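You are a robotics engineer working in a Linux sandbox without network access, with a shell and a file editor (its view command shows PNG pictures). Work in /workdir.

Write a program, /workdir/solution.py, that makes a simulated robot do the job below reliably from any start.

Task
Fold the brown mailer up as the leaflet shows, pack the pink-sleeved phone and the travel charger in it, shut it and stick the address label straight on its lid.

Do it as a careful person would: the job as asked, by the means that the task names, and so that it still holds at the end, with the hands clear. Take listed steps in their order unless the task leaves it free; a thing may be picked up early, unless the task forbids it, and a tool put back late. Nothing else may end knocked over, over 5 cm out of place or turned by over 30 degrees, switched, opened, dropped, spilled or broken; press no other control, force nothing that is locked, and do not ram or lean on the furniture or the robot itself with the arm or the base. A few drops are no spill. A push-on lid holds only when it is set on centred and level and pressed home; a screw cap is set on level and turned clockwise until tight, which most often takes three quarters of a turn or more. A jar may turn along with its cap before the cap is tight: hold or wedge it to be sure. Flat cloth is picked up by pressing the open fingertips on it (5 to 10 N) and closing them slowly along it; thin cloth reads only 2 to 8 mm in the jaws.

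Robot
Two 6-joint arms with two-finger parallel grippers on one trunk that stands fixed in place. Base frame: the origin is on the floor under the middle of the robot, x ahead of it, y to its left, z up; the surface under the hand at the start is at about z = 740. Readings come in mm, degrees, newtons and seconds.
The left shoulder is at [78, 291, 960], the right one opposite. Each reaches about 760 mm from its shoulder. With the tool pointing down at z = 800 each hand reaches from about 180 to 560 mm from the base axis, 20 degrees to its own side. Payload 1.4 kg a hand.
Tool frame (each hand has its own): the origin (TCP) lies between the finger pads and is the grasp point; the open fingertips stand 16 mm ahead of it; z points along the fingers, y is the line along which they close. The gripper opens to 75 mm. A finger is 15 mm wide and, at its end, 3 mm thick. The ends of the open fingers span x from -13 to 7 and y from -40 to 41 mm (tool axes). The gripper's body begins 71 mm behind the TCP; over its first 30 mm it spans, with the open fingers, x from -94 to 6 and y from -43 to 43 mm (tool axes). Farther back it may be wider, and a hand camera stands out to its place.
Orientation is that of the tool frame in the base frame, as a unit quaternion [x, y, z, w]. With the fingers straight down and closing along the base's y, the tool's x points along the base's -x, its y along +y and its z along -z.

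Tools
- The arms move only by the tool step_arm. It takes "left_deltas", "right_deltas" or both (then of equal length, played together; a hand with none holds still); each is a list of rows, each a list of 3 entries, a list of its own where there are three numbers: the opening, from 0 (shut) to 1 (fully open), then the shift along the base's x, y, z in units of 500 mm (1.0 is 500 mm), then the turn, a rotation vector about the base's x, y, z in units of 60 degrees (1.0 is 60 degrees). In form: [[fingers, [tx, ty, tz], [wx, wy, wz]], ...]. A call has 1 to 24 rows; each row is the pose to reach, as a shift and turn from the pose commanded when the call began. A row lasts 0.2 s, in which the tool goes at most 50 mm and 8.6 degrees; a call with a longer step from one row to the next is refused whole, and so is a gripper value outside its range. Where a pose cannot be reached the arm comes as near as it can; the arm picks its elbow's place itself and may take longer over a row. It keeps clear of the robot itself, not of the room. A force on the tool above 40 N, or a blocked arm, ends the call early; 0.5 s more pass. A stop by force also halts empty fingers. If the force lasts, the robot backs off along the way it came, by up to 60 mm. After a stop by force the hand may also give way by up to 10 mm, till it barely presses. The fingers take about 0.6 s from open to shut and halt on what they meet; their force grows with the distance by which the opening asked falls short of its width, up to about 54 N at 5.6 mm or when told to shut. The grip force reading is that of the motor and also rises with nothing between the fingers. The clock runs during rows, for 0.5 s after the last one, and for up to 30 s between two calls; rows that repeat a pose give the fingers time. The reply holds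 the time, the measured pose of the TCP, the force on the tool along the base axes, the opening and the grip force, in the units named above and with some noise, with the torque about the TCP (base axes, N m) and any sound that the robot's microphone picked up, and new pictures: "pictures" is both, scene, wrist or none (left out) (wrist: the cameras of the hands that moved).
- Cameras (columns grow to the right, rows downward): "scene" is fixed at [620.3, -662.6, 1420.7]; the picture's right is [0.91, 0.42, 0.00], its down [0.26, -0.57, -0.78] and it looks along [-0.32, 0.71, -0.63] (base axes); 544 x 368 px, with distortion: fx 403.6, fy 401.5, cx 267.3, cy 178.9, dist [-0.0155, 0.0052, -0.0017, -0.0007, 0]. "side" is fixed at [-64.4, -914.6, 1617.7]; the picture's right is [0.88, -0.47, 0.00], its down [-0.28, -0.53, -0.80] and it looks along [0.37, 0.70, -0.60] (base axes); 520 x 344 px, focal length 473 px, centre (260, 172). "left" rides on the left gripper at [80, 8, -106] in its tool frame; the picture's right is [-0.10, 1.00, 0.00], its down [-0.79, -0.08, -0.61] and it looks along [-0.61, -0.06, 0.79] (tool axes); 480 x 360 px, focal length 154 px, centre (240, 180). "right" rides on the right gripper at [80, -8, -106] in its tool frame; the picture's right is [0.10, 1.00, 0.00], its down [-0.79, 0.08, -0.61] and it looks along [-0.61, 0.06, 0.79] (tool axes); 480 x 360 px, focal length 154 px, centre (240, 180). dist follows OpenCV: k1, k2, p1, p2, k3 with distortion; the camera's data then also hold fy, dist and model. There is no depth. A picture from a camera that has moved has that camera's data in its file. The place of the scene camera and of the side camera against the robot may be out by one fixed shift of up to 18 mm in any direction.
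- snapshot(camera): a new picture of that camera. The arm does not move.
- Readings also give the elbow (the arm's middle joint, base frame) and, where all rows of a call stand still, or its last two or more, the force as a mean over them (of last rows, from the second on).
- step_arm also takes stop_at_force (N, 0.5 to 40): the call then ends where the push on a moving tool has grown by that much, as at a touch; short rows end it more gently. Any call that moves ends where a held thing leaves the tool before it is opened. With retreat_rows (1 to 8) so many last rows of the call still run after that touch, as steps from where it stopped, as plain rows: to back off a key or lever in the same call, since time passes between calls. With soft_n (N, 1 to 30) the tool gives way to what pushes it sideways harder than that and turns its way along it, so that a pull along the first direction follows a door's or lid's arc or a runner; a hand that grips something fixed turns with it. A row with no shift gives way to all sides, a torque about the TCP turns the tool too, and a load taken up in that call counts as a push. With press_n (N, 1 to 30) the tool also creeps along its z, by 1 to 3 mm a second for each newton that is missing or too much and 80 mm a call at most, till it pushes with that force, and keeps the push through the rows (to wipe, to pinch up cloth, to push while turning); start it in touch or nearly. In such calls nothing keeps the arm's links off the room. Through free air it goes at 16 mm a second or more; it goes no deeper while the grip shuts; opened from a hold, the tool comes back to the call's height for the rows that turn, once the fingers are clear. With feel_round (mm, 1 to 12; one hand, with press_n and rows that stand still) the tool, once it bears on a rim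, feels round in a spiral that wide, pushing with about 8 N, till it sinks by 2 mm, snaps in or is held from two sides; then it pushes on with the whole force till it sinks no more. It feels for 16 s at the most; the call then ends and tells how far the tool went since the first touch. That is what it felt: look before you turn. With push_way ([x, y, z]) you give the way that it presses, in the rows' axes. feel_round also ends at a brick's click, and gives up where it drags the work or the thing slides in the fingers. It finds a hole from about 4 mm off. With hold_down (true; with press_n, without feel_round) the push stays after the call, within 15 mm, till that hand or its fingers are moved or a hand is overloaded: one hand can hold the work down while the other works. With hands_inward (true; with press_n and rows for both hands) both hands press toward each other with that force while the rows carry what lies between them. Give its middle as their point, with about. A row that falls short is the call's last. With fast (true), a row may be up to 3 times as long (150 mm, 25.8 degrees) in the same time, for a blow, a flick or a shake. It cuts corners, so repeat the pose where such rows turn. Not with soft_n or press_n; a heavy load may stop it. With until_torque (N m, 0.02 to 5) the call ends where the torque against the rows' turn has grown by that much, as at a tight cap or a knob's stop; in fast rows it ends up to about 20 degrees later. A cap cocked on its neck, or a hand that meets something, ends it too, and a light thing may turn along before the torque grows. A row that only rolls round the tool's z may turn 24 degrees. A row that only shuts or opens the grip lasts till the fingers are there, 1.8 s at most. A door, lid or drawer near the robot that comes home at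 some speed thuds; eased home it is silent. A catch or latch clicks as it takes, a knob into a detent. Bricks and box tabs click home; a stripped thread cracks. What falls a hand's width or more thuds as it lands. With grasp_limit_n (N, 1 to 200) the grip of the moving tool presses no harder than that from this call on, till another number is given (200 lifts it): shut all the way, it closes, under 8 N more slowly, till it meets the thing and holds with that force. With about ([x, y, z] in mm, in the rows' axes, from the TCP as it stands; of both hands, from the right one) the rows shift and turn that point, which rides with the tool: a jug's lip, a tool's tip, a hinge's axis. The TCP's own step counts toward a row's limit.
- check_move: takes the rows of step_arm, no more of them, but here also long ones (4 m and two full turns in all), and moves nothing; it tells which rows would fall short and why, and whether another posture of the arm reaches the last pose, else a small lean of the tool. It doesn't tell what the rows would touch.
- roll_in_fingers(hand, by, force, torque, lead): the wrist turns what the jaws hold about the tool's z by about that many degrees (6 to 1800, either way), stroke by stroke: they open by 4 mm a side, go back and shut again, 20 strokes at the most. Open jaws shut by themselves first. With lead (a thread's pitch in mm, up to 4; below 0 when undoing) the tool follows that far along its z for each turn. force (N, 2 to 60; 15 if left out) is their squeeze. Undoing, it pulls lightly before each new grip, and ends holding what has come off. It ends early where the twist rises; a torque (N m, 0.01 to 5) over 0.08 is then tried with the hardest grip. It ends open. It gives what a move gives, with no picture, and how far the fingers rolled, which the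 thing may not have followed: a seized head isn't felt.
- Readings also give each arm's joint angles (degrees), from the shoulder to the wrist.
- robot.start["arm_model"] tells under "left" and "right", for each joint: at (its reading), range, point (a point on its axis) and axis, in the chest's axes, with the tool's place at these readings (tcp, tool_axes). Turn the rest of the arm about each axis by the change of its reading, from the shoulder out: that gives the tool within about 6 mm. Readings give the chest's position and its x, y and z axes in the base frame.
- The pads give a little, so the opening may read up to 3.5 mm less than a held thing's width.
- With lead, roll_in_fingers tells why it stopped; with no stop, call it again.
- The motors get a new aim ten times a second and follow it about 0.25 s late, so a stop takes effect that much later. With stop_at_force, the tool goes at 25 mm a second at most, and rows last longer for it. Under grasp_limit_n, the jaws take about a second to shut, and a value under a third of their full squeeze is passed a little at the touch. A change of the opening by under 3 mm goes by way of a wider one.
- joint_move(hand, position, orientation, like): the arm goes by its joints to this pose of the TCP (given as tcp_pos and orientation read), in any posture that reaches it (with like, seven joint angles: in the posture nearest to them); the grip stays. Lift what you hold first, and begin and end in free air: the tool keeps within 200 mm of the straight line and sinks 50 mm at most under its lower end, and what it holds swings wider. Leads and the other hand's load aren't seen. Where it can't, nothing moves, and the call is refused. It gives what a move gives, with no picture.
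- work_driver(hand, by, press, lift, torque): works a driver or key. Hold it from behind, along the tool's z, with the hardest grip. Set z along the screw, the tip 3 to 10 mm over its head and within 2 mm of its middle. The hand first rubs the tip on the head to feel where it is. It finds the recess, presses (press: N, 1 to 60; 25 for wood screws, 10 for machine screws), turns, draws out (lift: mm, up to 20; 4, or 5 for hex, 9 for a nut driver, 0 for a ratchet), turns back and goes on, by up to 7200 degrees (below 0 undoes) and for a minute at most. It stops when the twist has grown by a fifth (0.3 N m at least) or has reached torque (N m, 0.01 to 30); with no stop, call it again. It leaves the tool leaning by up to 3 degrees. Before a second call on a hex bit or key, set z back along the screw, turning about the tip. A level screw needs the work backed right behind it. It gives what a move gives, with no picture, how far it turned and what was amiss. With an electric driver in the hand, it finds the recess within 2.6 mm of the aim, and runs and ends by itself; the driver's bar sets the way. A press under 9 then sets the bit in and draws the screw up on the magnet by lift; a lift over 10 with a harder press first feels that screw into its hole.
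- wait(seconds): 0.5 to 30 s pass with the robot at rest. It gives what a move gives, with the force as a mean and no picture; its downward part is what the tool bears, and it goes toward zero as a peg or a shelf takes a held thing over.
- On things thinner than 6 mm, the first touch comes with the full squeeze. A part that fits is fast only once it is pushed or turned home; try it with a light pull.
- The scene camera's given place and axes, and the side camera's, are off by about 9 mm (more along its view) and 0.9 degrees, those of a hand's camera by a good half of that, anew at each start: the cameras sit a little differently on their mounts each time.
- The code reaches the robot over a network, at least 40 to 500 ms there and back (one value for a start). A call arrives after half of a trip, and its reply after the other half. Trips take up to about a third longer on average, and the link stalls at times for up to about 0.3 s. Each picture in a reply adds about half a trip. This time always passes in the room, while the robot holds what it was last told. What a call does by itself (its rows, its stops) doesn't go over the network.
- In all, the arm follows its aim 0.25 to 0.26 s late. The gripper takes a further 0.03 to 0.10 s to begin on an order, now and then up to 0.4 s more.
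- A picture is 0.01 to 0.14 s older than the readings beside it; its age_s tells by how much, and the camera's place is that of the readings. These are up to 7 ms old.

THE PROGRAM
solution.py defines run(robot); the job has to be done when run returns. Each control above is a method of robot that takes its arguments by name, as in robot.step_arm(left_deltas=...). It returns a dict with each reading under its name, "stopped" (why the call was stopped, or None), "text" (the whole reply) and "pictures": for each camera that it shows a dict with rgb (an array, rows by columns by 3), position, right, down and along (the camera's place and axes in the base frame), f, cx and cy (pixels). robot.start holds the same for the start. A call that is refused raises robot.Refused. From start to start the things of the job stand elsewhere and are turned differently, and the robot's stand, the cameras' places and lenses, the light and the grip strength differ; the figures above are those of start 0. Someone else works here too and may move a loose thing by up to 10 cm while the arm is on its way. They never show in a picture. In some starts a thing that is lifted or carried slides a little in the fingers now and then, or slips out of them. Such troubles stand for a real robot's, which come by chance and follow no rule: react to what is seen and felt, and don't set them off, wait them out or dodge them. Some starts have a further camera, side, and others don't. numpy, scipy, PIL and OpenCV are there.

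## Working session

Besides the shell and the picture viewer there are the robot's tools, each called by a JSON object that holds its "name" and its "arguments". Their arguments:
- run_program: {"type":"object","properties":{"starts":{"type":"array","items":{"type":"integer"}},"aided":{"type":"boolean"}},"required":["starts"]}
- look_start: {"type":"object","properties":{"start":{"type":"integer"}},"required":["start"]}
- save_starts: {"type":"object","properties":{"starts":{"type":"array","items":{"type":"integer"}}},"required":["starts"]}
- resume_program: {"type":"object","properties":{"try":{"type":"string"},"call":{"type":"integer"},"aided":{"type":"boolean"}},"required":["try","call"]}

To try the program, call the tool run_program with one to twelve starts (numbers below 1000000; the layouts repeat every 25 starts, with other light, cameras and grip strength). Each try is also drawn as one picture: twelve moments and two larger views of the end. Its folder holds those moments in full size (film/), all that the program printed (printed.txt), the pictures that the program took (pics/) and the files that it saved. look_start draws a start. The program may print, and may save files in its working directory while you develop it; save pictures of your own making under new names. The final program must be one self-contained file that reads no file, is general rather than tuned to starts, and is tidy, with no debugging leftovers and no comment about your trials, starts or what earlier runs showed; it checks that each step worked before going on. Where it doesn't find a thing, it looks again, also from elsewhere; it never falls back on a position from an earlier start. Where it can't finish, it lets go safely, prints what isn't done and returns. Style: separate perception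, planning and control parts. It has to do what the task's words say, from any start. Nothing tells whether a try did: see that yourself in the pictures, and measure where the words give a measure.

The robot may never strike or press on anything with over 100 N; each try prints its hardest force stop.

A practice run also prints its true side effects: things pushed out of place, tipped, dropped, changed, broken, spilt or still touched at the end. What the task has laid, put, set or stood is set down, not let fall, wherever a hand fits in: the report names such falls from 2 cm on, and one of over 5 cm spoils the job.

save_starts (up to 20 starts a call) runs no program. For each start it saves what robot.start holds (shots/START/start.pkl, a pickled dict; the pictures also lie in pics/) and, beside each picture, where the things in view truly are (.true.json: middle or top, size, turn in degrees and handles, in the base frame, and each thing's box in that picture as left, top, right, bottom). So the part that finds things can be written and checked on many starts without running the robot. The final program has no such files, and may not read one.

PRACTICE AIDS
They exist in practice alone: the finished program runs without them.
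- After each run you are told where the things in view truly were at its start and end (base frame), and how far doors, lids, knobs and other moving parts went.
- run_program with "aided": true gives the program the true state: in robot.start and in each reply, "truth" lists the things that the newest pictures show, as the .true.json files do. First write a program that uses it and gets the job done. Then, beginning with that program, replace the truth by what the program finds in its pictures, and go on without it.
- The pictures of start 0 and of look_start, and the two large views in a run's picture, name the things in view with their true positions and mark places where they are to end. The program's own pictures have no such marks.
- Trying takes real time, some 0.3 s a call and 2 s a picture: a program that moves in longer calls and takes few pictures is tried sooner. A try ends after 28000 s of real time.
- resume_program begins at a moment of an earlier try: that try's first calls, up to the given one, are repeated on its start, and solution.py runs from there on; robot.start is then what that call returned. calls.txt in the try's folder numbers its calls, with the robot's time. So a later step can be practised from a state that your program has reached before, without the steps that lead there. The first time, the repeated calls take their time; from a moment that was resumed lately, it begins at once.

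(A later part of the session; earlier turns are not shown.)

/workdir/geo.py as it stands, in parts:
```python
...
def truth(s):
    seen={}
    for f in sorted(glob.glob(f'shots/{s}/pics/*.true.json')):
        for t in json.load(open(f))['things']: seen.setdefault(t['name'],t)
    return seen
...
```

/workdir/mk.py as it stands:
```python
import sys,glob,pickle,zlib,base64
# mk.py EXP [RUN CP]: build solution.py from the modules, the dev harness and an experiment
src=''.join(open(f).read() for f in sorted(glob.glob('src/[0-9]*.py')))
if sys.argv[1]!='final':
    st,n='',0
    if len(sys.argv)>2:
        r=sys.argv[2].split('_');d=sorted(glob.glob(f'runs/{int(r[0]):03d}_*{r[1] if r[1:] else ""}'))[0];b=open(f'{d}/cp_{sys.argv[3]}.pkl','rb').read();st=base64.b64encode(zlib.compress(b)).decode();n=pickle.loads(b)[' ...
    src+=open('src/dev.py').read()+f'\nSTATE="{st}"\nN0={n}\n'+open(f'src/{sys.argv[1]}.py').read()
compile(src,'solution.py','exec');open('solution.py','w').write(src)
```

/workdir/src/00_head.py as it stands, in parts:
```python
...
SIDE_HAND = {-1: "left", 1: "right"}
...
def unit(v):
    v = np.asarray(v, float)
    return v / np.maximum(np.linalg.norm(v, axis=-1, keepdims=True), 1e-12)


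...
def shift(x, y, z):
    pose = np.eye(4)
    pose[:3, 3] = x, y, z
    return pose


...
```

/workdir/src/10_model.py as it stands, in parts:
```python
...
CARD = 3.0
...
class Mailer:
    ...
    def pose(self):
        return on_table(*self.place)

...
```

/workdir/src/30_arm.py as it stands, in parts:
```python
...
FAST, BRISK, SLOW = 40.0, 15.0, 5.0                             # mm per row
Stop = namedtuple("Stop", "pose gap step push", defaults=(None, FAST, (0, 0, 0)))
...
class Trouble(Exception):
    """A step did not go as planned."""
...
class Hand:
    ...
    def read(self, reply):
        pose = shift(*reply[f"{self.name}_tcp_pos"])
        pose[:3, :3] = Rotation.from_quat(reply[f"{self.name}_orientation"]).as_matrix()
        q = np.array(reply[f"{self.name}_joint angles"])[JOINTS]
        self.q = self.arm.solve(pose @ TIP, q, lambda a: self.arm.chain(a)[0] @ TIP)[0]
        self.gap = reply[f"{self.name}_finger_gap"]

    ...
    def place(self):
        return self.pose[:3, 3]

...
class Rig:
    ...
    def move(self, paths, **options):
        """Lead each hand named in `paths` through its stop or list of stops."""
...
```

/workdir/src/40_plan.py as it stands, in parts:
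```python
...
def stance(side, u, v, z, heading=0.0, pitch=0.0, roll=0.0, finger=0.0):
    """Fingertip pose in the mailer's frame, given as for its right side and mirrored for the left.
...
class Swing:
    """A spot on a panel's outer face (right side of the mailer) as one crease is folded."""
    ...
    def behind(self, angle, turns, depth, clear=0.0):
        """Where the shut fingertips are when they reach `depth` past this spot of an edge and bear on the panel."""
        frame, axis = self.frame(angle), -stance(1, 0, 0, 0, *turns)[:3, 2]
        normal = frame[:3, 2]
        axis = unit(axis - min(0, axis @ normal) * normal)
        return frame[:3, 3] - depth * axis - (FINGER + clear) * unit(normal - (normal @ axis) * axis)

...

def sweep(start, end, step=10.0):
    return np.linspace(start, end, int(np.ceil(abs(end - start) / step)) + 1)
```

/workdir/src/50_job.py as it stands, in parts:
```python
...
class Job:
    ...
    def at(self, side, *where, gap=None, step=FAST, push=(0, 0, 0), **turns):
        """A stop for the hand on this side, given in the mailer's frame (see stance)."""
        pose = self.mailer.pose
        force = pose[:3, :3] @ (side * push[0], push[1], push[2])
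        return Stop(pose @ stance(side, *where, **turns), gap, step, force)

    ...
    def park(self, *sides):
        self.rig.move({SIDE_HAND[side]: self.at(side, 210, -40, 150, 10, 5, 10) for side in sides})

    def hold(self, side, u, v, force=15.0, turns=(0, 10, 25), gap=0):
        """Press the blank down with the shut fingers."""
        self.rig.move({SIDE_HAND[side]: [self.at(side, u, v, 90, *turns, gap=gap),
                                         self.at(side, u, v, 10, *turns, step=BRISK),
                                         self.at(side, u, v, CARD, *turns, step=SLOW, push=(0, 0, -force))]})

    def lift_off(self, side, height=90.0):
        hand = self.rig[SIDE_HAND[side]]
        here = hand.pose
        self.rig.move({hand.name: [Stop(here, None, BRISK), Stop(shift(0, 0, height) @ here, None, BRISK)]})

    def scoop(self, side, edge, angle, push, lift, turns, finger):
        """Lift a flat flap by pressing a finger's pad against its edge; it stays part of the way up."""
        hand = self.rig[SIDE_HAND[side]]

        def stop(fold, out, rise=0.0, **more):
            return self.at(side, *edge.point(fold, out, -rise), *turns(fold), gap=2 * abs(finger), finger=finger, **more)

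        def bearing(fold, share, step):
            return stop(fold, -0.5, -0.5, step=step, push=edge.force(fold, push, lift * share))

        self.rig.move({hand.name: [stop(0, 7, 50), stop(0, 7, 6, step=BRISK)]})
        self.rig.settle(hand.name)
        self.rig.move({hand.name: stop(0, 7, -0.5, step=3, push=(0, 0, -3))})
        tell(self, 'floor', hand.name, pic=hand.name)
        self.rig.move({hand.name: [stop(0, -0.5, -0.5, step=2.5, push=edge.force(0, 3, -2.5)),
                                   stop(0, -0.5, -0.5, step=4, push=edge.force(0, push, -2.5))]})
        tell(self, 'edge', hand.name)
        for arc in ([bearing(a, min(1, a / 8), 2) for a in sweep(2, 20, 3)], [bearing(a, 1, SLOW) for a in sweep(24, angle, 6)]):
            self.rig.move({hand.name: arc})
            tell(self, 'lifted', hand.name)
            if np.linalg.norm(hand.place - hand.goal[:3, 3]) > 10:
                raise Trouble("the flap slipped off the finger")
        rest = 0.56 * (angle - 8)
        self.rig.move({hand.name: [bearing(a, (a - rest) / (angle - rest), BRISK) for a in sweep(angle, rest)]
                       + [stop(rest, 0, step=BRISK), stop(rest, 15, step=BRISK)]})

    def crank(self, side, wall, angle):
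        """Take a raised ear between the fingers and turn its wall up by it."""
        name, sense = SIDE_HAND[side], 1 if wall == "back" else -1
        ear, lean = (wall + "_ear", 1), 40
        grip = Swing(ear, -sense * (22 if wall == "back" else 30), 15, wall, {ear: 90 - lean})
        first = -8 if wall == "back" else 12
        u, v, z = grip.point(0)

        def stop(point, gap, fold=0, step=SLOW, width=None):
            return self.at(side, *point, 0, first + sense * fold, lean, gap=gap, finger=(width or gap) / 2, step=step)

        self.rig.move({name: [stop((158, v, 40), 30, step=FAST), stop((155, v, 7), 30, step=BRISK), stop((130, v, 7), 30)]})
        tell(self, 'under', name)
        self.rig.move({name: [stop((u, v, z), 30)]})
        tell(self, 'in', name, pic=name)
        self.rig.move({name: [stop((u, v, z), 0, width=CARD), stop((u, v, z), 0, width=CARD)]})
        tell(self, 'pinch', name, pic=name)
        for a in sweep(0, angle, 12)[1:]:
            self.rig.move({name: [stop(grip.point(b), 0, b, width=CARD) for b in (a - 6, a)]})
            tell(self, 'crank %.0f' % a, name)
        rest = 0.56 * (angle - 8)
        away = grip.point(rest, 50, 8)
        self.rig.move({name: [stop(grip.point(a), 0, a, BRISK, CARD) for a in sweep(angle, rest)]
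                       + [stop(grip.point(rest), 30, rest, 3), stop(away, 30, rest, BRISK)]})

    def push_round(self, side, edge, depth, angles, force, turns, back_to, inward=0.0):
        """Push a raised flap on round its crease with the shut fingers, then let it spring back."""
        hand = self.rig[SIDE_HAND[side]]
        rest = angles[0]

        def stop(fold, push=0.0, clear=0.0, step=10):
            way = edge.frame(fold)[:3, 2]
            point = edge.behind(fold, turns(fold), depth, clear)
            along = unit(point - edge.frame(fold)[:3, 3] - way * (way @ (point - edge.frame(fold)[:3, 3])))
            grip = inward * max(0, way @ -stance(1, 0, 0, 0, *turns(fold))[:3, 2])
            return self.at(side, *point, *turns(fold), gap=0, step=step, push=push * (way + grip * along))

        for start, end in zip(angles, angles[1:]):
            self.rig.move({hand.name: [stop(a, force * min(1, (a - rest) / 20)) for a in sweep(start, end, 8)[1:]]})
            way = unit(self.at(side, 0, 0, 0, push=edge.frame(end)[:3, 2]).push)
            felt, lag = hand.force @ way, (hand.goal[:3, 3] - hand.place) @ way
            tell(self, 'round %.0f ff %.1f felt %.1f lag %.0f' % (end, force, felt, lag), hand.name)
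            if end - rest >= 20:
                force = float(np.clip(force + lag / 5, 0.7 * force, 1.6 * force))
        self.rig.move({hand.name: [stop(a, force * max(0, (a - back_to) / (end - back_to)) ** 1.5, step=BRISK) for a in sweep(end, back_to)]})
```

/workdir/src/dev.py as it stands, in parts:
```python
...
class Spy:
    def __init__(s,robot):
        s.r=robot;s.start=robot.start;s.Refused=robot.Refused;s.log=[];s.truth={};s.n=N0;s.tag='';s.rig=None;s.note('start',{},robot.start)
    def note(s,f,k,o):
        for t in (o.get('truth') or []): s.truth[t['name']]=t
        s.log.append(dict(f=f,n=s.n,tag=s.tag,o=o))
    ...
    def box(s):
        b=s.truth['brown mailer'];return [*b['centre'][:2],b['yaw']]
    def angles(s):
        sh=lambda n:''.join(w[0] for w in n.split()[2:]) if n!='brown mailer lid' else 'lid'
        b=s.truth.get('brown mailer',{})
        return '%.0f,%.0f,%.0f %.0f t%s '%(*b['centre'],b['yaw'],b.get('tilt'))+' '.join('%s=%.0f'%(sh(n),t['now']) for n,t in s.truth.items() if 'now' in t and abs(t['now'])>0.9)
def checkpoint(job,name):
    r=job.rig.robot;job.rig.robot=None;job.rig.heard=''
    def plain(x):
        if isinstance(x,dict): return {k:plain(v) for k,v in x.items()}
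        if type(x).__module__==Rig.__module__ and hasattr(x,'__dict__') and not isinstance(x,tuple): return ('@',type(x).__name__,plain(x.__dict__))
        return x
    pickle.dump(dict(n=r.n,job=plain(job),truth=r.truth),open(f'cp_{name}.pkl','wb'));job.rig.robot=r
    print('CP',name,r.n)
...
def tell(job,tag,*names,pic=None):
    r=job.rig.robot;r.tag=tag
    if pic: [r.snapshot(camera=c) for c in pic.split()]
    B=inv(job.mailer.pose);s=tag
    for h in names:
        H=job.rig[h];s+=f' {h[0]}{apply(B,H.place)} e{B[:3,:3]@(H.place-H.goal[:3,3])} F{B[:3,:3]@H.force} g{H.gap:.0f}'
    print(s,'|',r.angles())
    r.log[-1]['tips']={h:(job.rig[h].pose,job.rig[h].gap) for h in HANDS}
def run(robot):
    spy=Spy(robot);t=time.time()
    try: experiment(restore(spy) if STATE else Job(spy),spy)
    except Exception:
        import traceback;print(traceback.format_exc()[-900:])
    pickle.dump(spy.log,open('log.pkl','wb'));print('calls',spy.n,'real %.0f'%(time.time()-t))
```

View /workdir/runs/034_start2/film.png

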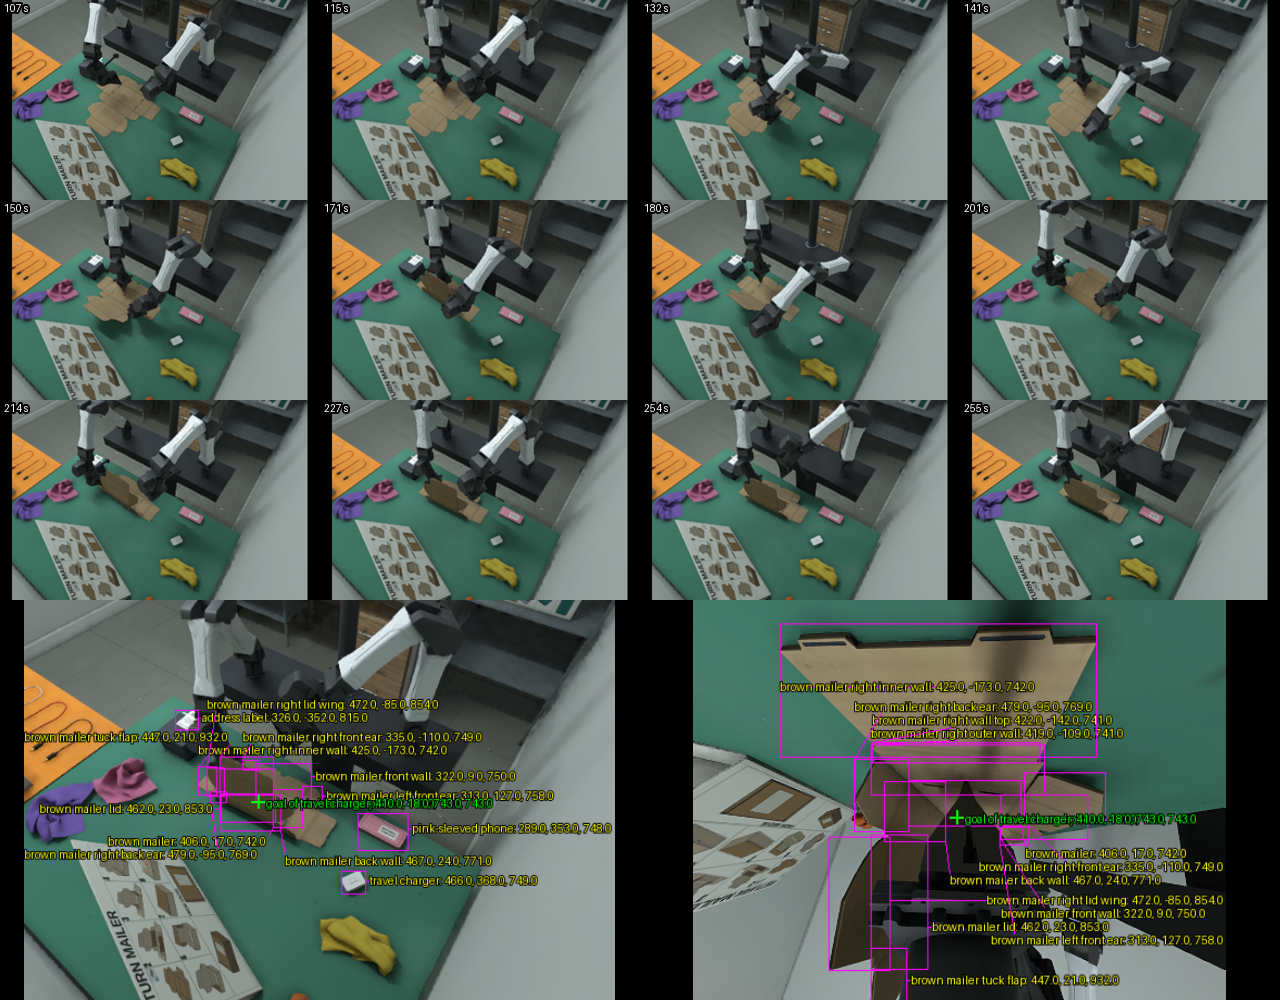

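```bash
cd /workdir
cat > src/x12.py <<'E'
def experiment(job,r):
    G=job.rig;h='left'
    job.hold(1,60,25,25,(90,35,-10));tell(job,'hold','right',pic='left')
    W=Swing('front',-60,58,'front');T=(90,35,-25)
    p=W.behind(14,T,10,0)
    G.move({h:[job.at(-1,60,-135,60,*T,gap=0),job.at(-1,p[0],p[1]-10,p[2],*T,step=BRISK),job.at(-1,*p,*T,step=SLOW,push=(0,2,0))]});tell(job,'behind',h)
    job.push_round(-1,W,10,[14,25,40,55,70,85,100,115,130,145,155,165],4.5,lambda a:T,75,1.5);job.lift_off(-1);tell(job,'rest',h,pic=h)
    job.park(-1);job.lift_off(1);checkpoint(job,'front')
    job.hold(1,50,0,25,(90,35,-10));tell(job,'hold','right',pic='left')
    job.scoop(-1,Swing(('wing',1),-60,48,'back'),45,7,2.3,lambda a:(0,8,8),22);tell(job,'rest',h,pic=h)
E
python3 - <<'E'
s=open('/workdir/src/dev.py').read()
s=s.replace("for t in (o.get('truth') or []): s.truth[t['name']]=t","for t in (o.get('truth') or []): s.truth[t['name']]=t;t['n']=s.n")
s=s.replace("' '.join('%s=%.0f'%(sh(n),t['now']) for n,t in s.truth.items() if 'now' in t and abs(t['now'])>0.9)","' '.join('%s=%.0f'%(sh(n),t['now']) for n,t in s.truth.items() if 'now' in t and t.get('n')==s.n and (s.all and abs(t['now'])>2 or abs(t['now']-s.shown.get(n,0))>1.5) and not s.shown.update({n:t['now']}))")
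s=s.replace("s.rig=None;","s.rig=None;s.shown={};s.all=False;").replace("    if pic: [r.snap","    r.all=bool(pic)\n    if pic: [r.snap")
s=s.replace("return '%.0f,%.0f,%.0f %.0f t%s '%(*b['centre'],b['yaw'],b.get('tilt'))+","w='%.0f,%.0f,%.0f %.0f t%s '%(*b['centre'],b['yaw'],b.get('tilt'));old=s.shown.get('box');s.shown['box']=w\n        return (w if w!=old else '')+")
s=s.replace("print(s,'|',r.angles())","print(' '.join(s.replace('[ ','[').split()),'|',r.angles())")
open('/workdir/src/dev.py','w').write(s)
E
python3 mk.py x12 31 a
```

```text
resume 031_start2 55
```

{"name": "resume_program", "arguments": {"try": "031_start2", "call": 55, "aided": true}}

```text
start 2: the program ran to its end; ended at 163 s after 23 calls; force stops 0; side effects: post box is still touched; picture: runs/035_start2/film.png
truly, at the start (base frame, mm): brown mailer middle [395.0, -31.0, 741.0], turned -90.0 degrees; pink-sleeved phone middle [289.0, 353.0, 748.0], turned 93.0 degrees; brown mailer inside top [399.0, -31.0, 743.0], turned -90.0 degrees; travel charger middle [466.0, 368.0, 749.0], turned -29.0 degrees; address label middle [326.0, -352.0, 815.0], turned -87.0 degrees; brown mailer front wall middle [310.0, -31.0, 741.0], turned to 0.0 degrees (shut 90.0, open 0.0); brown mailer right front ear middle [311.0, -151.0, 741.0], turned to -0.0 degrees (shut 90.0, open 0.0); brown mailer right outer wall middle [396.0, -159.0, 741.0], turned to -0.0 degrees (shut 90.0, open 0.0); brown mailer right wall top middle [396.0, -191.0, 741.0], turned to 0.0 degrees (shut 90.0, open 0.0); brown mailer left front ear middle [311.0, 88.0, 741.0], turned to -0.0 degrees (shut 90.0, open 0.0); brown mailer right inner wall middle [396.0, -223.0, 741.0], turned to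 0.0 degrees (shut 90.0, open 0.0); brown mailer back wall middle [481.0, -31.0, 741.0], turned to -0.0 degrees (shut 90.0, open 0.0); brown mailer left inner wall middle [395.0, 161.0, 741.0], turned to 0.0 degrees (shut 90.0, open 0.0); brown mailer right back ear middle [480.0, -151.0, 741.0], turned to 0.0 degrees (shut 90.0, open 0.0); brown mailer left wall top middle [395.0, 129.0, 741.0], turned to 0.0 degrees (shut 90.0, open 0.0); brown mailer left outer wall middle [395.0, 96.0, 741.0], turned to -0.0 degrees (shut 90.0, open 0.0)
truly, at the end (base frame, mm): brown mailer middle [401.0, -29.0, 741.0], turned -93.0 degrees; pink-sleeved phone middle [289.0, 353.0, 748.0], turned 93.0 degrees; brown mailer inside top [405.0, -29.0, 743.0], turned -93.0 degrees; travel charger middle [466.0, 368.0, 749.0], turned -29.0 degrees; address label middle [326.0, -352.0, 815.0], turned -87.0 degrees; brown mailer right outer wall middle [395.0, -157.0, 742.0], turned to 0.4 degrees (shut 90.0, open 0.0); brown mailer right front ear middle [322.0, -145.0, 763.0], turned to 0.0 degrees (shut 90.0, open 0.0); brown mailer front wall middle [327.0, -26.0, 764.0], turned to 52.6 degrees (shut 90.0, open 0.0); brown mailer right wall top middle [393.0, -189.0, 742.0], turned to -0.0 degrees (shut 90.0, open 0.0); brown mailer right back ear middle [479.0, -153.0, 742.0], turned to 0.6 degrees (shut 90.0, open 0.0); brown mailer back wall middle [486.0, -33.0, 741.0], turned to 0.0 degrees (shut 90.0, open 0.0); brown mailer right inner wall middle [392.0, -221.0, 742.0], turned to -0.0 degrees (shut 90.0, open 0.0); brown mailer left front ear middle [341.0, 91.0, 770.0], turned to 25.3 degrees (shut 90.0, open 0.0); brown mailer left inner wall middle [410.0, 162.0,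 743.0], turned to -0.0 degrees (shut 90.0, open 0.0); brown mailer left wall top middle [408.0, 130.0, 742.0], turned to 0.8 degrees (shut 90.0, open 0.0); brown mailer right lid wing middle [566.0, -145.0, 742.0], turned to 0.5 degrees (shut 90.0, open 0.0)
truly, parts that move: brown mailer front wall turns from 90 (shut) to 0 (open) degrees: 0 at the start, 0 to 98.3 on the way, 52.6 at the end; brown mailer right front ear turns from 90 (shut) to 0 (open) degrees: -0 at the start, -0 to -0 on the way, 0 at the end; brown mailer right outer wall turns from 90 (shut) to 0 (open) degrees: -0 at the start, -0 to 0.9 on the way, 0.4 at the end; brown mailer right wall top turns from 90 (shut) to 0 (open) degrees: 0 at the start, 0 to 0 on the way, -0 at the end; brown mailer left front ear turns from 90 (shut) to 0 (open) degrees: -0 at the start, -0 to 26 on the way, 25.3 at the end; brown mailer right inner wall turns from 90 (shut) to 0 (open) degrees: 0 at the start, 0 to 0 on the way, -0 at the end; brown mailer back wall turns from 90 (shut) to 0 (open) degrees: -0 at the start, -0 to -0 on the way, 0 at the end; brown mailer left inner wall turns from 90 (shut) to 0 (open) degrees: 0 at the start, 0 to 0 on the way, -0 at the end
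hold r[62. 18.7 1.1] e[2. -6.3 -1.9] F[-0.1 0.1 -25.2] g0 | 395,-31,741 -90 t0 fw=14
behind l[-55.7 -113.1 2.2] e[0.7 -1.7 -1.9] F[-1.8 0.4 3.2] g0 | lfe=26
round 25 ff 4.5 felt 2.8 lag 1 l[-56.4 -109.7 13.9] e[-0.4 -1.3 -0.9] F[1. 2.5 1.9] g0 | fw=26
round 40 ff 4.5 felt 4.9 lag 0 l[-56.4 -101.2 27.8] e[-0.9 -0.4 -0.1] F[0.7 3.7 3.2] g0 | fw=43
round 55 ff 4.6 felt 4.2 lag -6 l[-50.3 -86.3 44. ] e[4.7 3.9 5.3] F[0.6 4.4 1. ] g0 | fw=62
round 70 ff 3.3 felt 4.0 lag 2 l[-49.4 -81.3 47.8] e[5.3 -2.7 1.7] F[-0.2 4.3 -0.1] g0 | 396,-31,741 -90 t0 fw=67
round 85 ff 3.7 felt 3.8 lag 0 l[-51.9 -66.6 52.6] e[2.5 -0.3 2. ] F[-0.5 3.7 0.7] g0 | fw=83
round 100 ff 3.7 felt 3.6 lag 3 l[-55.6 -56.5 48.9] e[-1.8 -3.3 -2.9] F[-0.3 3.6 -0.1] g0 | fw=93
round 115 ff 4.3 felt 10.3 lag 10 l[-54.1 -52.9 46.4] e[-1.4 -13. -3.7] F[2. 8.4 -6.3] g0 | 396,-31,742 -90 t0 fw=98 low=-2
round 130 ff 6.3 felt 8.9 lag 12 l[-53.7 -57.7 28. ] e[-2.4 -31.1 -17.7] F[-0.7 8.6 -3.6] g0 | 396,-31,741 -90 t0 fw=95 low=-0
round 145 ff 8.8 felt 7.1 lag 1 l[-60.9 -60.4 7. ] e[-10.8 -47. -31.4] F[-2.1 8.1 -3. ] g0 | fw=92
round 155 ff 9.0 felt 11.5 lag -6 l[-63.7 -60.8 -0.6] e[-13.6 -55.7 -32.2] F[-0.3 9.6 -8.2] g0 | fw=93
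round 165 ff 7.9 felt 22.4 lag -6 l[-63.9 -61.1 -0.7] e[-13.1 -62.9 -23.6] F[ 4.2 13.5 -19.6] g0 | 
rest l[-59.2 -78. 134.9] e[-0.1 0.8 1.8] F[-0.4 -0.2 0.6] g0 | 401,-29,741 -93 t0 fw=53 lfe=25
CP front 75
hold r[52.1 -6.8 1.3] e[2.1 -6.8 -1.7] F[-0.1 0.2 -25.3] g0 | fw=53 lfe=25
lse Job(spy),spy)
         ~~~~~~~~~~^^^^^^^^^^^^^^^^^^^^^^^^^^^^^^^^^^^^^^^^^
  File "solution.py", line 901, in experiment
    job.scoop(-1,Swing(('wing',1),-60,48,'back'),45,7,2.3,lambda a:(0,8,8),22);tell(job,'rest',h,pic=h)
    ~~~~~~~~~^^^^^^^^^^^^^^^^^^^^^^^^^^^^^^^^^^^^^^^^^^^^^^^^^^^^^^^^^^^^^^^^^
  File "solution.py", line 774, in scoop
    self.rig.move({hand.name: [stop(0, 7, 50), stop(0, 7, 6, step=BRISK)]})
    ~~~~~~~~~~~~~^^^^^^^^^^^^^^^^^^^^^^^^^^^^^^^^^^^^^^^^^^^^^^^^^^^^^^^^^^
  File "solution.py", line 605, in move
    plans = {name: self[name].rows([s] if isinstance(s, Stop) else s) for name, s in paths.items()}
                   ~~~~~~~~~~~~~~~^^^^^^^^^^^^^^^^^^^^^^^^^^^^^^^^^^^
  File "solution.py", line 572, in rows
    raise Trouble(f"the {self.name} hand cannot reach {np.round(stop.pose[:3, 3])}")
<run_path>.Trouble: the left hand cannot reach [569.  89. 793.]

calls 78 real 56
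```

```bash
cd /workdir; cat > src/x12.py <<'E'
def experiment(job,r):
    G=job.rig;h='left'
    job.hold(1,75,0,28,(90,35,-10),gap=60);tell(job,'hold','right',pic='left')
    try: job.scoop(-1,Swing('front',-70,58.1,'front'),30,10,4.5,lambda a:(90,10,-8),-22)
    except Trouble as e: print(e)
    job.lift_off(-1,60);tell(job,'rest',h,pic=h)
    try: job.scoop(-1,Swing(('wing',1),-58,48,'back'),40,7,2.3,lambda a:(-6,18,8),22)
    except Trouble as e: print(e)
    tell(job,'rest',h,pic=h)
E
python3 mk.py x12 14 cal
```

```text
resume 014_start2 33
```

{"name": "resume_program", "arguments": {"try": "014_start2", "call": 33, "aided": true}}

```text
start 2: the program ran to its end; ended at 119 s after 23 calls; force stops 0; side effects: post box is still touched; picture: runs/036_start2/film.png
truly, at the start (base frame, mm): brown mailer middle [395.0, -31.0, 741.0], turned -90.0 degrees; pink-sleeved phone middle [289.0, 353.0, 748.0], turned 93.0 degrees; brown mailer inside top [399.0, -31.0, 743.0], turned -90.0 degrees; travel charger middle [466.0, 368.0, 749.0], turned -29.0 degrees; address label middle [326.0, -352.0, 815.0], turned -87.0 degrees; brown mailer front wall middle [310.0, -31.0, 741.0], turned to 0.0 degrees (shut 90.0, open 0.0); brown mailer right front ear middle [311.0, -151.0, 741.0], turned to -0.0 degrees (shut 90.0, open 0.0); brown mailer right outer wall middle [396.0, -159.0, 741.0], turned to -0.0 degrees (shut 90.0, open 0.0); brown mailer right wall top middle [396.0, -191.0, 741.0], turned to 0.0 degrees (shut 90.0, open 0.0); brown mailer left front ear middle [311.0, 88.0, 741.0], turned to -0.0 degrees (shut 90.0, open 0.0); brown mailer right inner wall middle [396.0, -223.0, 741.0], turned to 0.0 degrees (shut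 90.0, open 0.0); brown mailer back wall middle [481.0, -31.0, 741.0], turned to -0.0 degrees (shut 90.0, open 0.0); brown mailer left inner wall middle [395.0, 161.0, 741.0], turned to 0.0 degrees (shut 90.0, open 0.0); brown mailer right back ear middle [480.0, -151.0, 741.0], turned to 0.0 degrees (shut 90.0, open 0.0); brown mailer left wall top middle [395.0, 129.0, 741.0], turned to 0.0 degrees (shut 90.0, open 0.0); brown mailer left outer wall middle [395.0, 96.0, 741.0], turned to -0.0 degrees (shut 90.0, open 0.0)
truly, at the end (base frame, mm): brown mailer middle [401.0, -34.0, 741.0], turned -93.0 degrees; pink-sleeved phone middle [289.0, 353.0, 748.0], turned 93.0 degrees; brown mailer inside top [405.0, -34.0, 743.0], turned -93.0 degrees; travel charger middle [466.0, 368.0, 749.0], turned -29.0 degrees; address label middle [326.0, -352.0, 815.0], turned -87.0 degrees; brown mailer right outer wall middle [393.0, -161.0, 742.0], turned to 0.2 degrees (shut 90.0, open 0.0); brown mailer right wall top middle [392.0, -193.0, 742.0], turned to -0.0 degrees (shut 90.0, open 0.0); brown mailer left lid wing middle [577.0, 65.0, 742.0], turned to -0.1 degrees (shut 90.0, open 0.0); brown mailer right front ear middle [310.0, -149.0, 742.0], turned to 0.1 degrees (shut 90.0, open 0.0); brown mailer right back ear middle [478.0, -158.0, 742.0], turned to 0.0 degrees (shut 90.0, open 0.0); brown mailer lid middle [570.0, -43.0, 742.0], turned to 0.0 degrees (shut 90.0, open 0.0); brown mailer right inner wall middle [390.0, -225.0, 742.0], turned to -0.0 degrees (shut 90.0, open 0.0); brown mailer left back ear middle [491.0, 81.0, 742.0], turned to -0.0 degrees (shut 90.0, open 0.0); brown mailer front wall middle [316.0, -29.0, 742.0], turned to 0.1 degrees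 (shut 90.0, open 0.0); brown mailer back wall middle [486.0, -39.0, 742.0], turned to -0.0 degrees (shut 90.0, open 0.0); brown mailer tuck flap middle [650.0, -48.0, 742.0], turned to 0.0 degrees (shut 90.0, open 0.0)
truly, parts that move: brown mailer front wall turns from 90 (shut) to 0 (open) degrees: 0 at the start, 0 to 0.1 on the way, 0.1 at the end; brown mailer right front ear turns from 90 (shut) to 0 (open) degrees: -0 at the start, -0 to 0.1 on the way, 0.1 at the end; brown mailer right outer wall turns from 90 (shut) to 0 (open) degrees: -0 at the start, -0 to 0.2 on the way, 0.2 at the end; brown mailer right wall top turns from 90 (shut) to 0 (open) degrees: 0 at the start, 0 to 0 on the way, -0 at the end; brown mailer left front ear turns from 90 (shut) to 0 (open) degrees: -0 at the start, -0 to -0 on the way, 0 at the end; brown mailer right inner wall turns from 90 (shut) to 0 (open) degrees: 0 at the start, 0 to 0 on the way, -0 at the end; brown mailer back wall turns from 90 (shut) to 0 (open) degrees: -0 at the start, -0 to -0 on the way, -0 at the end; brown mailer left inner wall turns from 90 (shut) to 0 (open) degrees: 0 at the start, 0 to 0 on the way, -0 at the end
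hold r[74.7 -4. 5.1] e[-0.3 -4. 2.1] F[-1.4 1.2 -32.2] g59 | 395,-31,741 -90 t0 
floor l[-73.6 -103. 2.3] e[-3.1 -3.1 -0.2] F[0.3 0.5 -4.6] g44 | 
edge l[-73.6 -86. 2.1] e[-3. 6.4 -0.4] F[0.3 8.4 -0.2] g45 | 400,-34,741 -93 t0 
lifted l[-48.6 -10.3 60.3] e[21.9 79.2 37.9] F[-0.1 -0.3 -0.4] g44 | 401,-34,741 -93 t0 
the flap slipped off the finger
rest l[-49.4 -8.1 121.8] e[-0.8 2.1 1.5] F[0. -0.6 0.3] g44 | 
floor l[-119.9 173.5 5.2] e[0.4 -0.4 2.8] F[0.3 0.5 -3.9] g44 | 
edge l[-97.6 172.1 5.9] e[15.1 -1.9 3.5] F[5.3 0. -2.3] g45 | 
lifted l[-52.8 166.1 64.2] e[60. -1.5 22. ] F[-0.7 -0.6 0.7] g44 | 
the flap slipped off the finger
rest l[-52.8 166.1 64.2] e[60. -1.5 22. ] F[-0.7 -0.6 0.7] g44 | 
calls 56 real 64
```

```bash
cd /workdir
python3 - <<'E'
s=open('src/40_plan.py').read()
s=s.replace('''def sweep(''','''def rest_angle(fold):
    """Where a crease springs back to after it was folded this far."""
    return max(0.0, 0.56 * (fold - 8))


def sweep(''')
open('src/40_plan.py','w').write(s)
s=open('src/50_job.py').read()
i=s.index('    def push_round')
s=s[:i]+'''    def flatten(self, side, wall):
        """Press back down the ear by which a wall was raised."""
        ear, sense = (wall + "_ear", 1), 1 if wall == "back" else -1
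        spot = Swing(ear, -sense * 26, 40, ear, {wall: 15})

        def stop(fold, above, push=0.0, step=BRISK):
            return self.at(side, *spot.point(fold, 0, -CARD - above), 0, 10, 15, gap=0, step=step, push=(0, 0, -push))

        self.rig.move({SIDE_HAND[side]: [stop(30, 25, step=FAST), stop(26, 0), stop(12, 0, 1.5, SLOW), stop(-2, 0, 4, SLOW),
                                         stop(-2, 0, 4), stop(10, 10), stop(10, 50, step=FAST)]})

    def push_round(self, side, contact, start, end, force, limit, inward=0.0):
        """Push a raised flap on round its crease with the shut fingers, then let it spring back.

        contact(angle) gives the edge that the fingers reach past, by how much, and the hand's turns.
        The force follows what the flap needs, up to the limit. Returns the angle reached.
        """
        hand = self.rig[SIDE_HAND[side]]

        def stop(fold, push=0.0, step=10):
            edge, depth, turns = contact(fold)
            frame, point = edge.frame(fold), edge.behind(fold, turns, depth)
            way, axis = frame[:3, 2], -stance(1, 0, 0, 0, *turns)[:3, 2]
            grip = -inward * max(0, way @ axis) * unit(axis - way * (way @ axis))
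            return self.at(side, *point, *turns, gap=0, step=step, push=push * (way + grip))

        grid = np.arange(start - 10, 186.0)
        track = np.array([stop(a).pose[:3, 3] for a in grid])
        aim = reached = start
        for _ in range(20):
            last, aim = aim, min(end, max(aim, reached + 18))
            self.rig.move({hand.name: [stop(a, force * min(1, (a - start) / (8 + 0.8 * start)))
                                       for a in sweep(last, aim, 7)[1 if aim > last else 0:]]})
            gaps = np.linalg.norm(track - hand.place, axis=1)
            reached = grid[gaps.argmin()]
            lag = (hand.goal[:3, 3] - hand.place) @ unit(stop(aim, 1).push)
            tell(self, 'round %.0f/%.0f ff %.1f lag %.0f' % (reached, aim, force, lag), hand.name)
            if gaps.min() > 22:
                raise Trouble("the finger left its way round the crease")
            if reached >= end - 3 or (force >= limit and aim - reached > 8):
                break
            force = float(np.clip(force + lag / 4, 0.7 * force, limit))
        rest = rest_angle(reached)
        self.rig.move({hand.name: [stop(a, force * max(0, (a - rest) / (reached - rest)) ** 2, BRISK)
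                                   for a in sweep(reached, rest - 8)]})
        return reached
'''
s=s.replace("rest = 0.56 * (angle - 8)","rest = rest_angle(angle)")
s=s.replace("        tell(self, 'floor', hand.name, pic=hand.name)\n","")
s=s.replace('''        self.rig.move({name: [stop((158, v, 40), 30, step=FAST), stop((155, v, 7), 30, step=BRISK), stop((130, v, 7), 30)]})
        tell(self, 'under', name)
        self.rig.move({name: [stop((u, v, z), 30)]})
        tell(self, 'in', name, pic=name)
''','''        self.rig.move({name: [stop((158, v, 40), 30, step=FAST), stop((155, v, 7), 30, step=BRISK),
                              stop((130, v, 7), 30), stop((u, v, z), 30)]})
        tell(self, 'in', name)
''').replace("tell(self, 'pinch', name, pic=name)","tell(self, 'pinch', name)")
s=s.replace('''        for a in sweep(0, angle, 12)[1:]:
            self.rig.move({name: [stop(grip.point(b), 0, b, width=CARD) for b in (a - 6, a)]})
            tell(self, 'crank %.0f' % a, name)
''','''        self.rig.move({name: [stop(grip.point(a), 0, a, width=CARD) for a in sweep(0, angle, 6)]})
        tell(self, 'crank', name)
''')
open('src/50_job.py','w').write(s)
s=open('src/dev.py').read()
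s=s.replace("def run(robot):","""def cheat(job):
    job.mailer.place[:]=job.rig.robot.box()
def run(robot):""")
open('src/dev.py','w').write(s)
E
cat > src/x12.py <<'E'
def experiment(job,r):
    G=job.rig;h='left'
    job.hold(1,70,25,25,(90,35,-5))
    job.scoop(-1,Swing(('front_ear',1),24,52,('front_ear',1)),45,5,1.3,lambda a:(0,5,8),22);tell(job,'rest',h)
    job.crank(-1,'front',42);job.flatten(-1,'front');tell(job,'flat',h,pic=h);cheat(job)
    W=Swing('front',-70,58,'front');T=(90,35,-25)
    p=W.behind(14,T,10,0)
    G.move({h:[job.at(-1,70,-135,60,*T,gap=0),job.at(-1,p[0],p[1]-10,p[2],*T,step=BRISK),job.at(-1,*p,*T,step=SLOW,push=(0,2,0))]});tell(job,'behind',h)
    job.push_round(-1,lambda a:(W,10,T),14,165,4.3,14,1.5);job.lift_off(-1);tell(job,'rest',h,pic=h)
    job.park(-1);job.lift_off(1);cheat(job);checkpoint(job,'front')
    job.hold(1,50,10,25,(90,35,0));tell(job,'hold','right',pic='left')
    job.scoop(-1,Swing(('back_ear',1),-24,52,('back_ear',1)),45,5,1.3,lambda a:(0,5,8),22);tell(job,'rest',h)
    job.crank(-1,'back',50);job.flatten(-1,'back');tell(job,'flat',h,pic=h);cheat(job);checkpoint(job,'b')
    T=(0,5,50)
    c=lambda a:(Swing('lid',87,np.interp(a,(60,110),(66,27)),'back'),np.interp(a,(18,55),(-45,16)),T)
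    W=c(18)[0];p=W.point(18,0,10)+(38,0,0)
    c=lambda a:(Swing('lid',np.interp(a,(18,55),(135,87)),np.interp(a,(60,110),(66,27)),'back'),16,T)
    p=c(18)[0].behind(18,T,16,3)
    G.move({h:[job.at(-1,175,p[1],p[2]+30,*T,gap=0),job.at(-1,150,p[1],p[2],*T,step=BRISK),job.at(-1,*p,*T,step=10)]});tell(job,'behind',h)
    job.push_round(-1,c,18,80,2.3,5,1.0);tell(job,'rest',h,pic=h)
    job.lift_off(1);job.hold(1,150,20,28,(0,10,25));checkpoint(job,'c')
    c=lambda a:(Swing('lid',87,np.interp(a,(60,110),(66,27)),'back'),16,T)
    job.push_round(-1,c,40,162,2.5,8);tell(job,'rest',h,pic=h)
    G.move({h:Stop(shift(0,70,0)@G[h].goal)});job.park(-1);job.lift_off(1);tell(job,'rest',h,pic='left right');cheat(job);checkpoint(job,'back')
E
python3 mk.py x12 14 cal
```

```text
resume 014_start2 33
```

{"name": "resume_program", "arguments": {"try": "014_start2", "call": 33, "aided": true}}

```text
start 2: the program ran to its end; ended at 86 s after 8 calls; force stops 0; side effects: post box is still touched; picture: runs/037_start2/film.png
truly, at the start (base frame, mm): brown mailer middle [395.0, -31.0, 741.0], turned -90.0 degrees; pink-sleeved phone middle [289.0, 353.0, 748.0], turned 93.0 degrees; brown mailer inside top [399.0, -31.0, 743.0], turned -90.0 degrees; travel charger middle [466.0, 368.0, 749.0], turned -29.0 degrees; address label middle [326.0, -352.0, 815.0], turned -87.0 degrees; brown mailer front wall middle [310.0, -31.0, 741.0], turned to 0.0 degrees (shut 90.0, open 0.0); brown mailer right front ear middle [311.0, -151.0, 741.0], turned to -0.0 degrees (shut 90.0, open 0.0); brown mailer right outer wall middle [396.0, -159.0, 741.0], turned to -0.0 degrees (shut 90.0, open 0.0); brown mailer right wall top middle [396.0, -191.0, 741.0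], turned to 0.0 degrees (shut 90.0, open 0.0); brown mailer left front ear middle [311.0, 88.0, 741.0], turned to -0.0 degrees (shut 90.0, open 0.0); brown mailer right inner wall middle [396.0, -223.0, 741.0], turned to 0.0 degrees (shut 90.0, open 0.0); brown mailer back wall middle [481.0, -31.0, 741.0], turned to -0.0 degrees (shut 90.0, open 0.0); brown mailer left inner wall middle [395.0, 161.0, 741.0], turned to 0.0 degrees (shut 90.0, open 0.0); brown mailer right back ear middle [480.0, -151.0, 741.0], turned to 0.0 degrees (shut 90.0, open 0.0); brown mailer left wall top middle [395.0, 129.0, 741.0], turned to 0.0 degrees (shut 90.0, open 0.0); brown mailer left outer wall middle [395.0, 96.0, 741.0], turned to -0.0 degrees (shut 90.0, open 0.0)
truly, at the end (base frame, mm): brown mailer middle [395.0, -31.0, 741.0], turned -90.0 degrees; pink-sleeved phone middle [289.0, 353.0, 748.0], turned 93.0 degrees; brown mailer inside top [399.0, -31.0, 743.0], turned -90.0 degrees; travel charger middle [466.0, 368.0, 749.0], turned -29.0 degrees; address label middle [326.0, -352.0, 815.0], turned -87.0 degrees; brown mailer right outer wall middle [396.0, -159.0, 741.0], turned to 0.0 degrees (shut 90.0, open 0.0); brown mailer left front ear middle [311.0, 88.0, 744.0], turned to 4.6 degrees (shut 90.0, open 0.0); brown mailer right back ear middle [480.0, -151.0, 741.0], turned to 0.0 degrees (shut 90.0, open 0.0); brown mailer right wall top middle [396.0, -191.0, 742.0], turned to -0.0 degrees (shut 90.0, open 0.0); brown mailer left outer wall middle [395.0, 96.0, 742.0], turned to -0.0 degrees (shut 90.0, open 0.0); brown mailer back wall middle [481.0, -31.0, 741.0], turned to 0.0 degrees (shut 90.0, open 0.0); brown mailer front wall middle [310.0,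 -31.0, 742.0], turned to 0.0 degrees (shut 90.0, open 0.0); brown mailer right front ear middle [312.0, -151.0, 742.0], turned to 0.0 degrees (shut 90.0, open 0.0); brown mailer left wall top middle [395.0, 129.0, 742.0], turned to -0.0 degrees (shut 90.0, open 0.0); brown mailer right inner wall middle [396.0, -223.0, 742.0], turned to -0.0 degrees (shut 90.0, open 0.0); brown mailer left inner wall middle [395.0, 161.0, 742.0], turned to -0.0 degrees (shut 90.0, open 0.0)
truly, parts that move: brown mailer front wall turns from 90 (shut) to 0 (open) degrees: 0 at the start, 0 to 0 on the way, 0 at the end; brown mailer right front ear turns from 90 (shut) to 0 (open) degrees: -0 at the start, -0 to -0 on the way, 0 at the end; brown mailer right outer wall turns from 90 (shut) to 0 (open) degrees: -0 at the start, -0 to -0 on the way, 0 at the end; brown mailer right wall top turns from 90 (shut) to 0 (open) degrees: 0 at the start, 0 to 0 on the way, -0 at the end; brown mailer left front ear turns from 90 (shut) to 0 (open) degrees: -0 at the start, -0 to 20.7 on the way, 4.6 at the end; brown mailer right inner wall turns from 90 (shut) to 0 (open) degrees: 0 at the start, 0 to 0 on the way, -0 at the end; brown mailer back wall turns from 90 (shut) to 0 (open) degrees: -0 at the start, -0 to -0 on the way, 0 at the end; brown mailer left inner wall turns from 90 (shut) to 0 (open) degrees: 0 at the start, 0 to 0 on the way, -0 at the end
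edge l[-126.1 -81.9 2.8] e[-1.6 -1.1 0.2] F[5.4 0.3 -4.1] g44 | 395,-31,741 -90 t0 
lifted l[-123.5 -82. 21. ] e[-1.4 -1.2 0.7] F[5.5 0.3 -2.2] g44 | lfe=21
lifted l[-86.7 -71.6 43.7] e[24.1 9.1 4.2] F[0.4 -0.3 -1.6] g44 | lfe=5
Traceback (most recent call last):
  File "solution.py", line 915, in run
    try: experiment(restore(spy) if STATE else Job(spy),spy)
         ~~~~~~~~~~^^^^^^^^^^^^^^^^^^^^^^^^^^^^^^^^^^^^^^^^^
  File "solution.py", line 925, in experiment
    job.scoop(-1,Swing(('front_ear',1),24,52,('front_ear',1)),45,5,1.3,lambda a:(0,5,8),22);tell(job,'rest',h)
    ~~~~~~~~~^^^^^^^^^^^^^^^^^^^^^^^^^^^^^^^^^^^^^^^^^^^^^^^^^^^^^^^^^^^^^^^^^^^^^^^^^^^^^^
  File "solution.py", line 789, in scoop
    raise Trouble("the flap slipped off the finger")
<run_path>.Trouble: the flap slipped off the finger

calls 41 real 30
```

```bash
cd /workdir; python3 - <<'E'
s=open('src/50_job.py').read()
i=s.index("        for arc in (");j=s.index("        rest = rest_angle(angle)")
s=s[:i]+'''        self.rig.move({hand.name: [bearing(a, min(1, a / 8), 4) for a in np.linspace(1, angle, 24)]})
        tell(self, 'lifted', hand.name)
        if np.linalg.norm(hand.place - hand.goal[:3, 3]) > 12:
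            self.lift_off(side, 30)
            return False
'''+s[j:]
s=s.replace("+ [stop(rest, 0, step=BRISK), stop(rest, 15, step=BRISK)]})","+ [stop(rest, 0, step=BRISK), stop(rest, 15, step=BRISK)]})\n        return True")
s=s.replace('''        self.rig.move({name: [stop((158, v, 40), 30, step=FAST), stop((155, v, 7), 30, step=BRISK),
                              stop((130, v, 7), 30), stop((u, v, z), 30)]})
''','''        rim = Swing(ear, -sense * (22 if wall == "back" else 30), 46, ear)
        self.rig.move({name: [stop((158, v, 30), 30, step=FAST), stop((155, v, 5), 30, step=BRISK), stop((137, v, 5), 30)]
                       + [stop(rim.point(a, -a / 5), 30) for a in (20, 35, 45)] + [stop((u, v, z), 30, step=8)]})
''')
open('src/50_job.py','w').write(s)
s=open('src/x12.py').read()
s=s.replace("job.scoop(-1,Swing(('front_ear',1),24,52,('front_ear',1)),45,5,1.3,lambda a:(0,5,8),22)","any(job.scoop(-1,Swing(('front_ear',1),24,52,('front_ear',1)),36,7,1.3,lambda a:(0,5,8),22) for _ in range(3))")
s=s.replace("job.scoop(-1,Swing(('back_ear',1),-24,52,('back_ear',1)),45,5,1.3,lambda a:(0,5,8),22)","any(job.scoop(-1,Swing(('back_ear',1),-24,52,('back_ear',1)),36,7,1.3,lambda a:(0,5,8),22) for _ in range(3))")
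open('src/x12.py','w').write(s)
E
python3 mk.py x12 14 cal
```

```text
resume 014_start2 33
```

{"name": "resume_program", "arguments": {"try": "014_start2", "call": 33, "aided": true}}

```text
start 2: the program ran to its end; ended at 96 s after 12 calls; force stops 1, the hardest at 40 N; side effects: post box is still touched; post box left front ear is still touched; picture: runs/038_start2/film.png
truly, at the start (base frame, mm): brown mailer middle [395.0, -31.0, 741.0], turned -90.0 degrees; pink-sleeved phone middle [289.0, 353.0, 748.0], turned 93.0 degrees; brown mailer inside top [399.0, -31.0, 743.0], turned -90.0 degrees; travel charger middle [466.0, 368.0, 749.0], turned -29.0 degrees; address label middle [326.0, -352.0, 815.0], turned -87.0 degrees; brown mailer front wall middle [310.0, -31.0, 741.0], turned to 0.0 degrees (shut 90.0, open 0.0); brown mailer right front ear middle [311.0, -151.0, 741.0], turned to -0.0 degrees (shut 90.0, open 0.0); brown mailer right outer wall middle [396.0, -159.0, 741.0], turned to -0.0 degrees (shut 90.0, open 0.0); brown mailer right wall top middle [396.0, -191.0, 741.0], turned to 0.0 degrees (shut 90.0, open 0.0); brown mailer left front ear middle [311.0, 88.0, 741.0], turned to -0.0 degrees (shut 90.0, open 0.0); brown mailer right inner wall middle [396.0, -223.0, 741.0], turned to 0.0 degrees (shut 90.0, open 0.0); brown mailer back wall middle [481.0, -31.0, 741.0], turned to -0.0 degrees (shut 90.0, open 0.0); brown mailer left inner wall middle [395.0, 161.0, 741.0], turned to 0.0 degrees (shut 90.0, open 0.0); brown mailer right back ear middle [480.0, -151.0, 741.0], turned to 0.0 degrees (shut 90.0, open 0.0); brown mailer left wall top middle [395.0, 129.0, 741.0], turned to 0.0 degrees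 (shut 90.0, open 0.0); brown mailer left outer wall middle [395.0, 96.0, 741.0], turned to -0.0 degrees (shut 90.0, open 0.0)
truly, at the end (base frame, mm): brown mailer middle [395.0, -31.0, 741.0], turned -90.0 degrees; pink-sleeved phone middle [289.0, 353.0, 748.0], turned 93.0 degrees; brown mailer inside top [399.0, -31.0, 743.0], turned -90.0 degrees; travel charger middle [466.0, 368.0, 749.0], turned -29.0 degrees; address label middle [326.0, -352.0, 815.0], turned -87.0 degrees; brown mailer left front ear middle [310.0, 86.0, 750.0], turned to 19.8 degrees (shut 90.0, open 0.0); brown mailer right outer wall middle [396.0, -159.0, 742.0], turned to 0.0 degrees (shut 90.0, open 0.0); brown mailer right back ear middle [480.0, -151.0, 742.0], turned to 0.0 degrees (shut 90.0, open 0.0); brown mailer right wall top middle [396.0, -191.0, 742.0], turned to -0.0 degrees (shut 90.0, open 0.0); brown mailer left outer wall middle [395.0, 96.0, 742.0], turned to 0.0 degrees (shut 90.0, open 0.0); brown mailer left wall top middle [394.0, 128.0, 742.0], turned to -0.0 degrees (shut 90.0, open 0.0); brown mailer back wall middle [481.0, -31.0, 742.0], turned to 0.0 degrees (shut 90.0, open 0.0); brown mailer left inner wall middle [394.0, 160.0, 742.0], turned to -0.0 degrees (shut 90.0, open 0.0); brown mailer right front ear middle [312.0, -152.0, 742.0], turned to 0.0 degrees (shut 90.0, open 0.0); brown mailer right inner wall middle [396.0, -223.0, 742.0], turned to -0.0 degrees (shut 90.0, open 0.0); brown mailer front wall middle [310.0, -32.0, 742.0], turned to 0.2 degrees (shut 90.0, open 0.0)
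truly, parts that move: brown mailer front wall turns from 90 (shut) to 0 (open) degrees: 0 at the start, 0 to 0.2 on the way, 0.2 at the end; brown mailer right front ear turns from 90 (shut) to 0 (open) degrees: -0 at the start, -0 to -0 on the way, 0 at the end; brown mailer right outer wall turns from 90 (shut) to 0 (open) degrees: -0 at the start, -0 to -0 on the way, 0 at the end; brown mailer right wall top turns from 90 (shut) to 0 (open) degrees: 0 at the start, 0 to 0 on the way, -0 at the end; brown mailer left front ear turns from 90 (shut) to 0 (open) degrees: -0 at the start, -0 to 34.6 on the way, 19.8 at the end; brown mailer right inner wall turns from 90 (shut) to 0 (open) degrees: 0 at the start, 0 to 0 on the way, -0 at the end; brown mailer back wall turns from 90 (shut) to 0 (open) degrees: -0 at the start, -0 to -0 on the way, 0 at the end; brown mailer left inner wall turns from 90 (shut) to 0 (open) degrees: 0 at the start, 0 to 0 on the way, -0 at the end
edge l[-127. -82.6 2.3] e[-2.5 -1.9 -0.2] F[7.4 0.2 -3.2] g45 | 395,-31,741 -90 t0 
lifted l[-117.7 -82.7 32.2] e[-1.8 -1.9 -1. ] F[6.5 0. -2.7] g44 | lfe=35
rest l[-139.2 -80.8 21.1] e[-1.3 -0.1 -0.1] F[0.1 -0.1 -0.1] g44 | lfe=15
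  #45 step_arm stopped in row 21 (left hand): the force on the tool passed its limit at 40 N (the readings are from after the stop); the commanded pose is now the measured one
rank(-1,'front',42);job.flatten(-1,'front');tell(job,'flat',h,pic=h);cheat(job)
    ~~~~~~~~~^^^^^^^^^^^^^^^
  File "solution.py", line 807, in crank
    self.rig.move({name: [stop((158, v, 30), 30, step=FAST), stop((155, v, 5), 30, step=BRISK), stop((137, v, 5), 30)]
    ~~~~~~~~~~~~~^^^^^^^^^^^^^^^^^^^^^^^^^^^^^^^^^^^^^^^^^^^^^^^^^^^^^^^^^^^^^^^^^^^^^^^^^^^^^^^^^^^^^^^^^^^^^^^^^^^^^
                   + [stop(rim.point(a, -a / 5), 30) for a in (20, 35, 45)] + [stop((u, v, z), 30, step=8)]})
                   ^^^^^^^^^^^^^^^^^^^^^^^^^^^^^^^^^^^^^^^^^^^^^^^^^^^^^^^^^^^^^^^^^^^^^^^^^^^^^^^^^^^^^^^^^^
  File "solution.py", line 616, in move
    raise Trouble(reply["stopped"] or "a hand fell short of its goal")
<run_path>.Trouble: stopped in row 21 (left hand): the force on the tool passed its limit at 40 N (the readings are from after the stop); the commanded pose is now the measured one

calls 45 real 40
```

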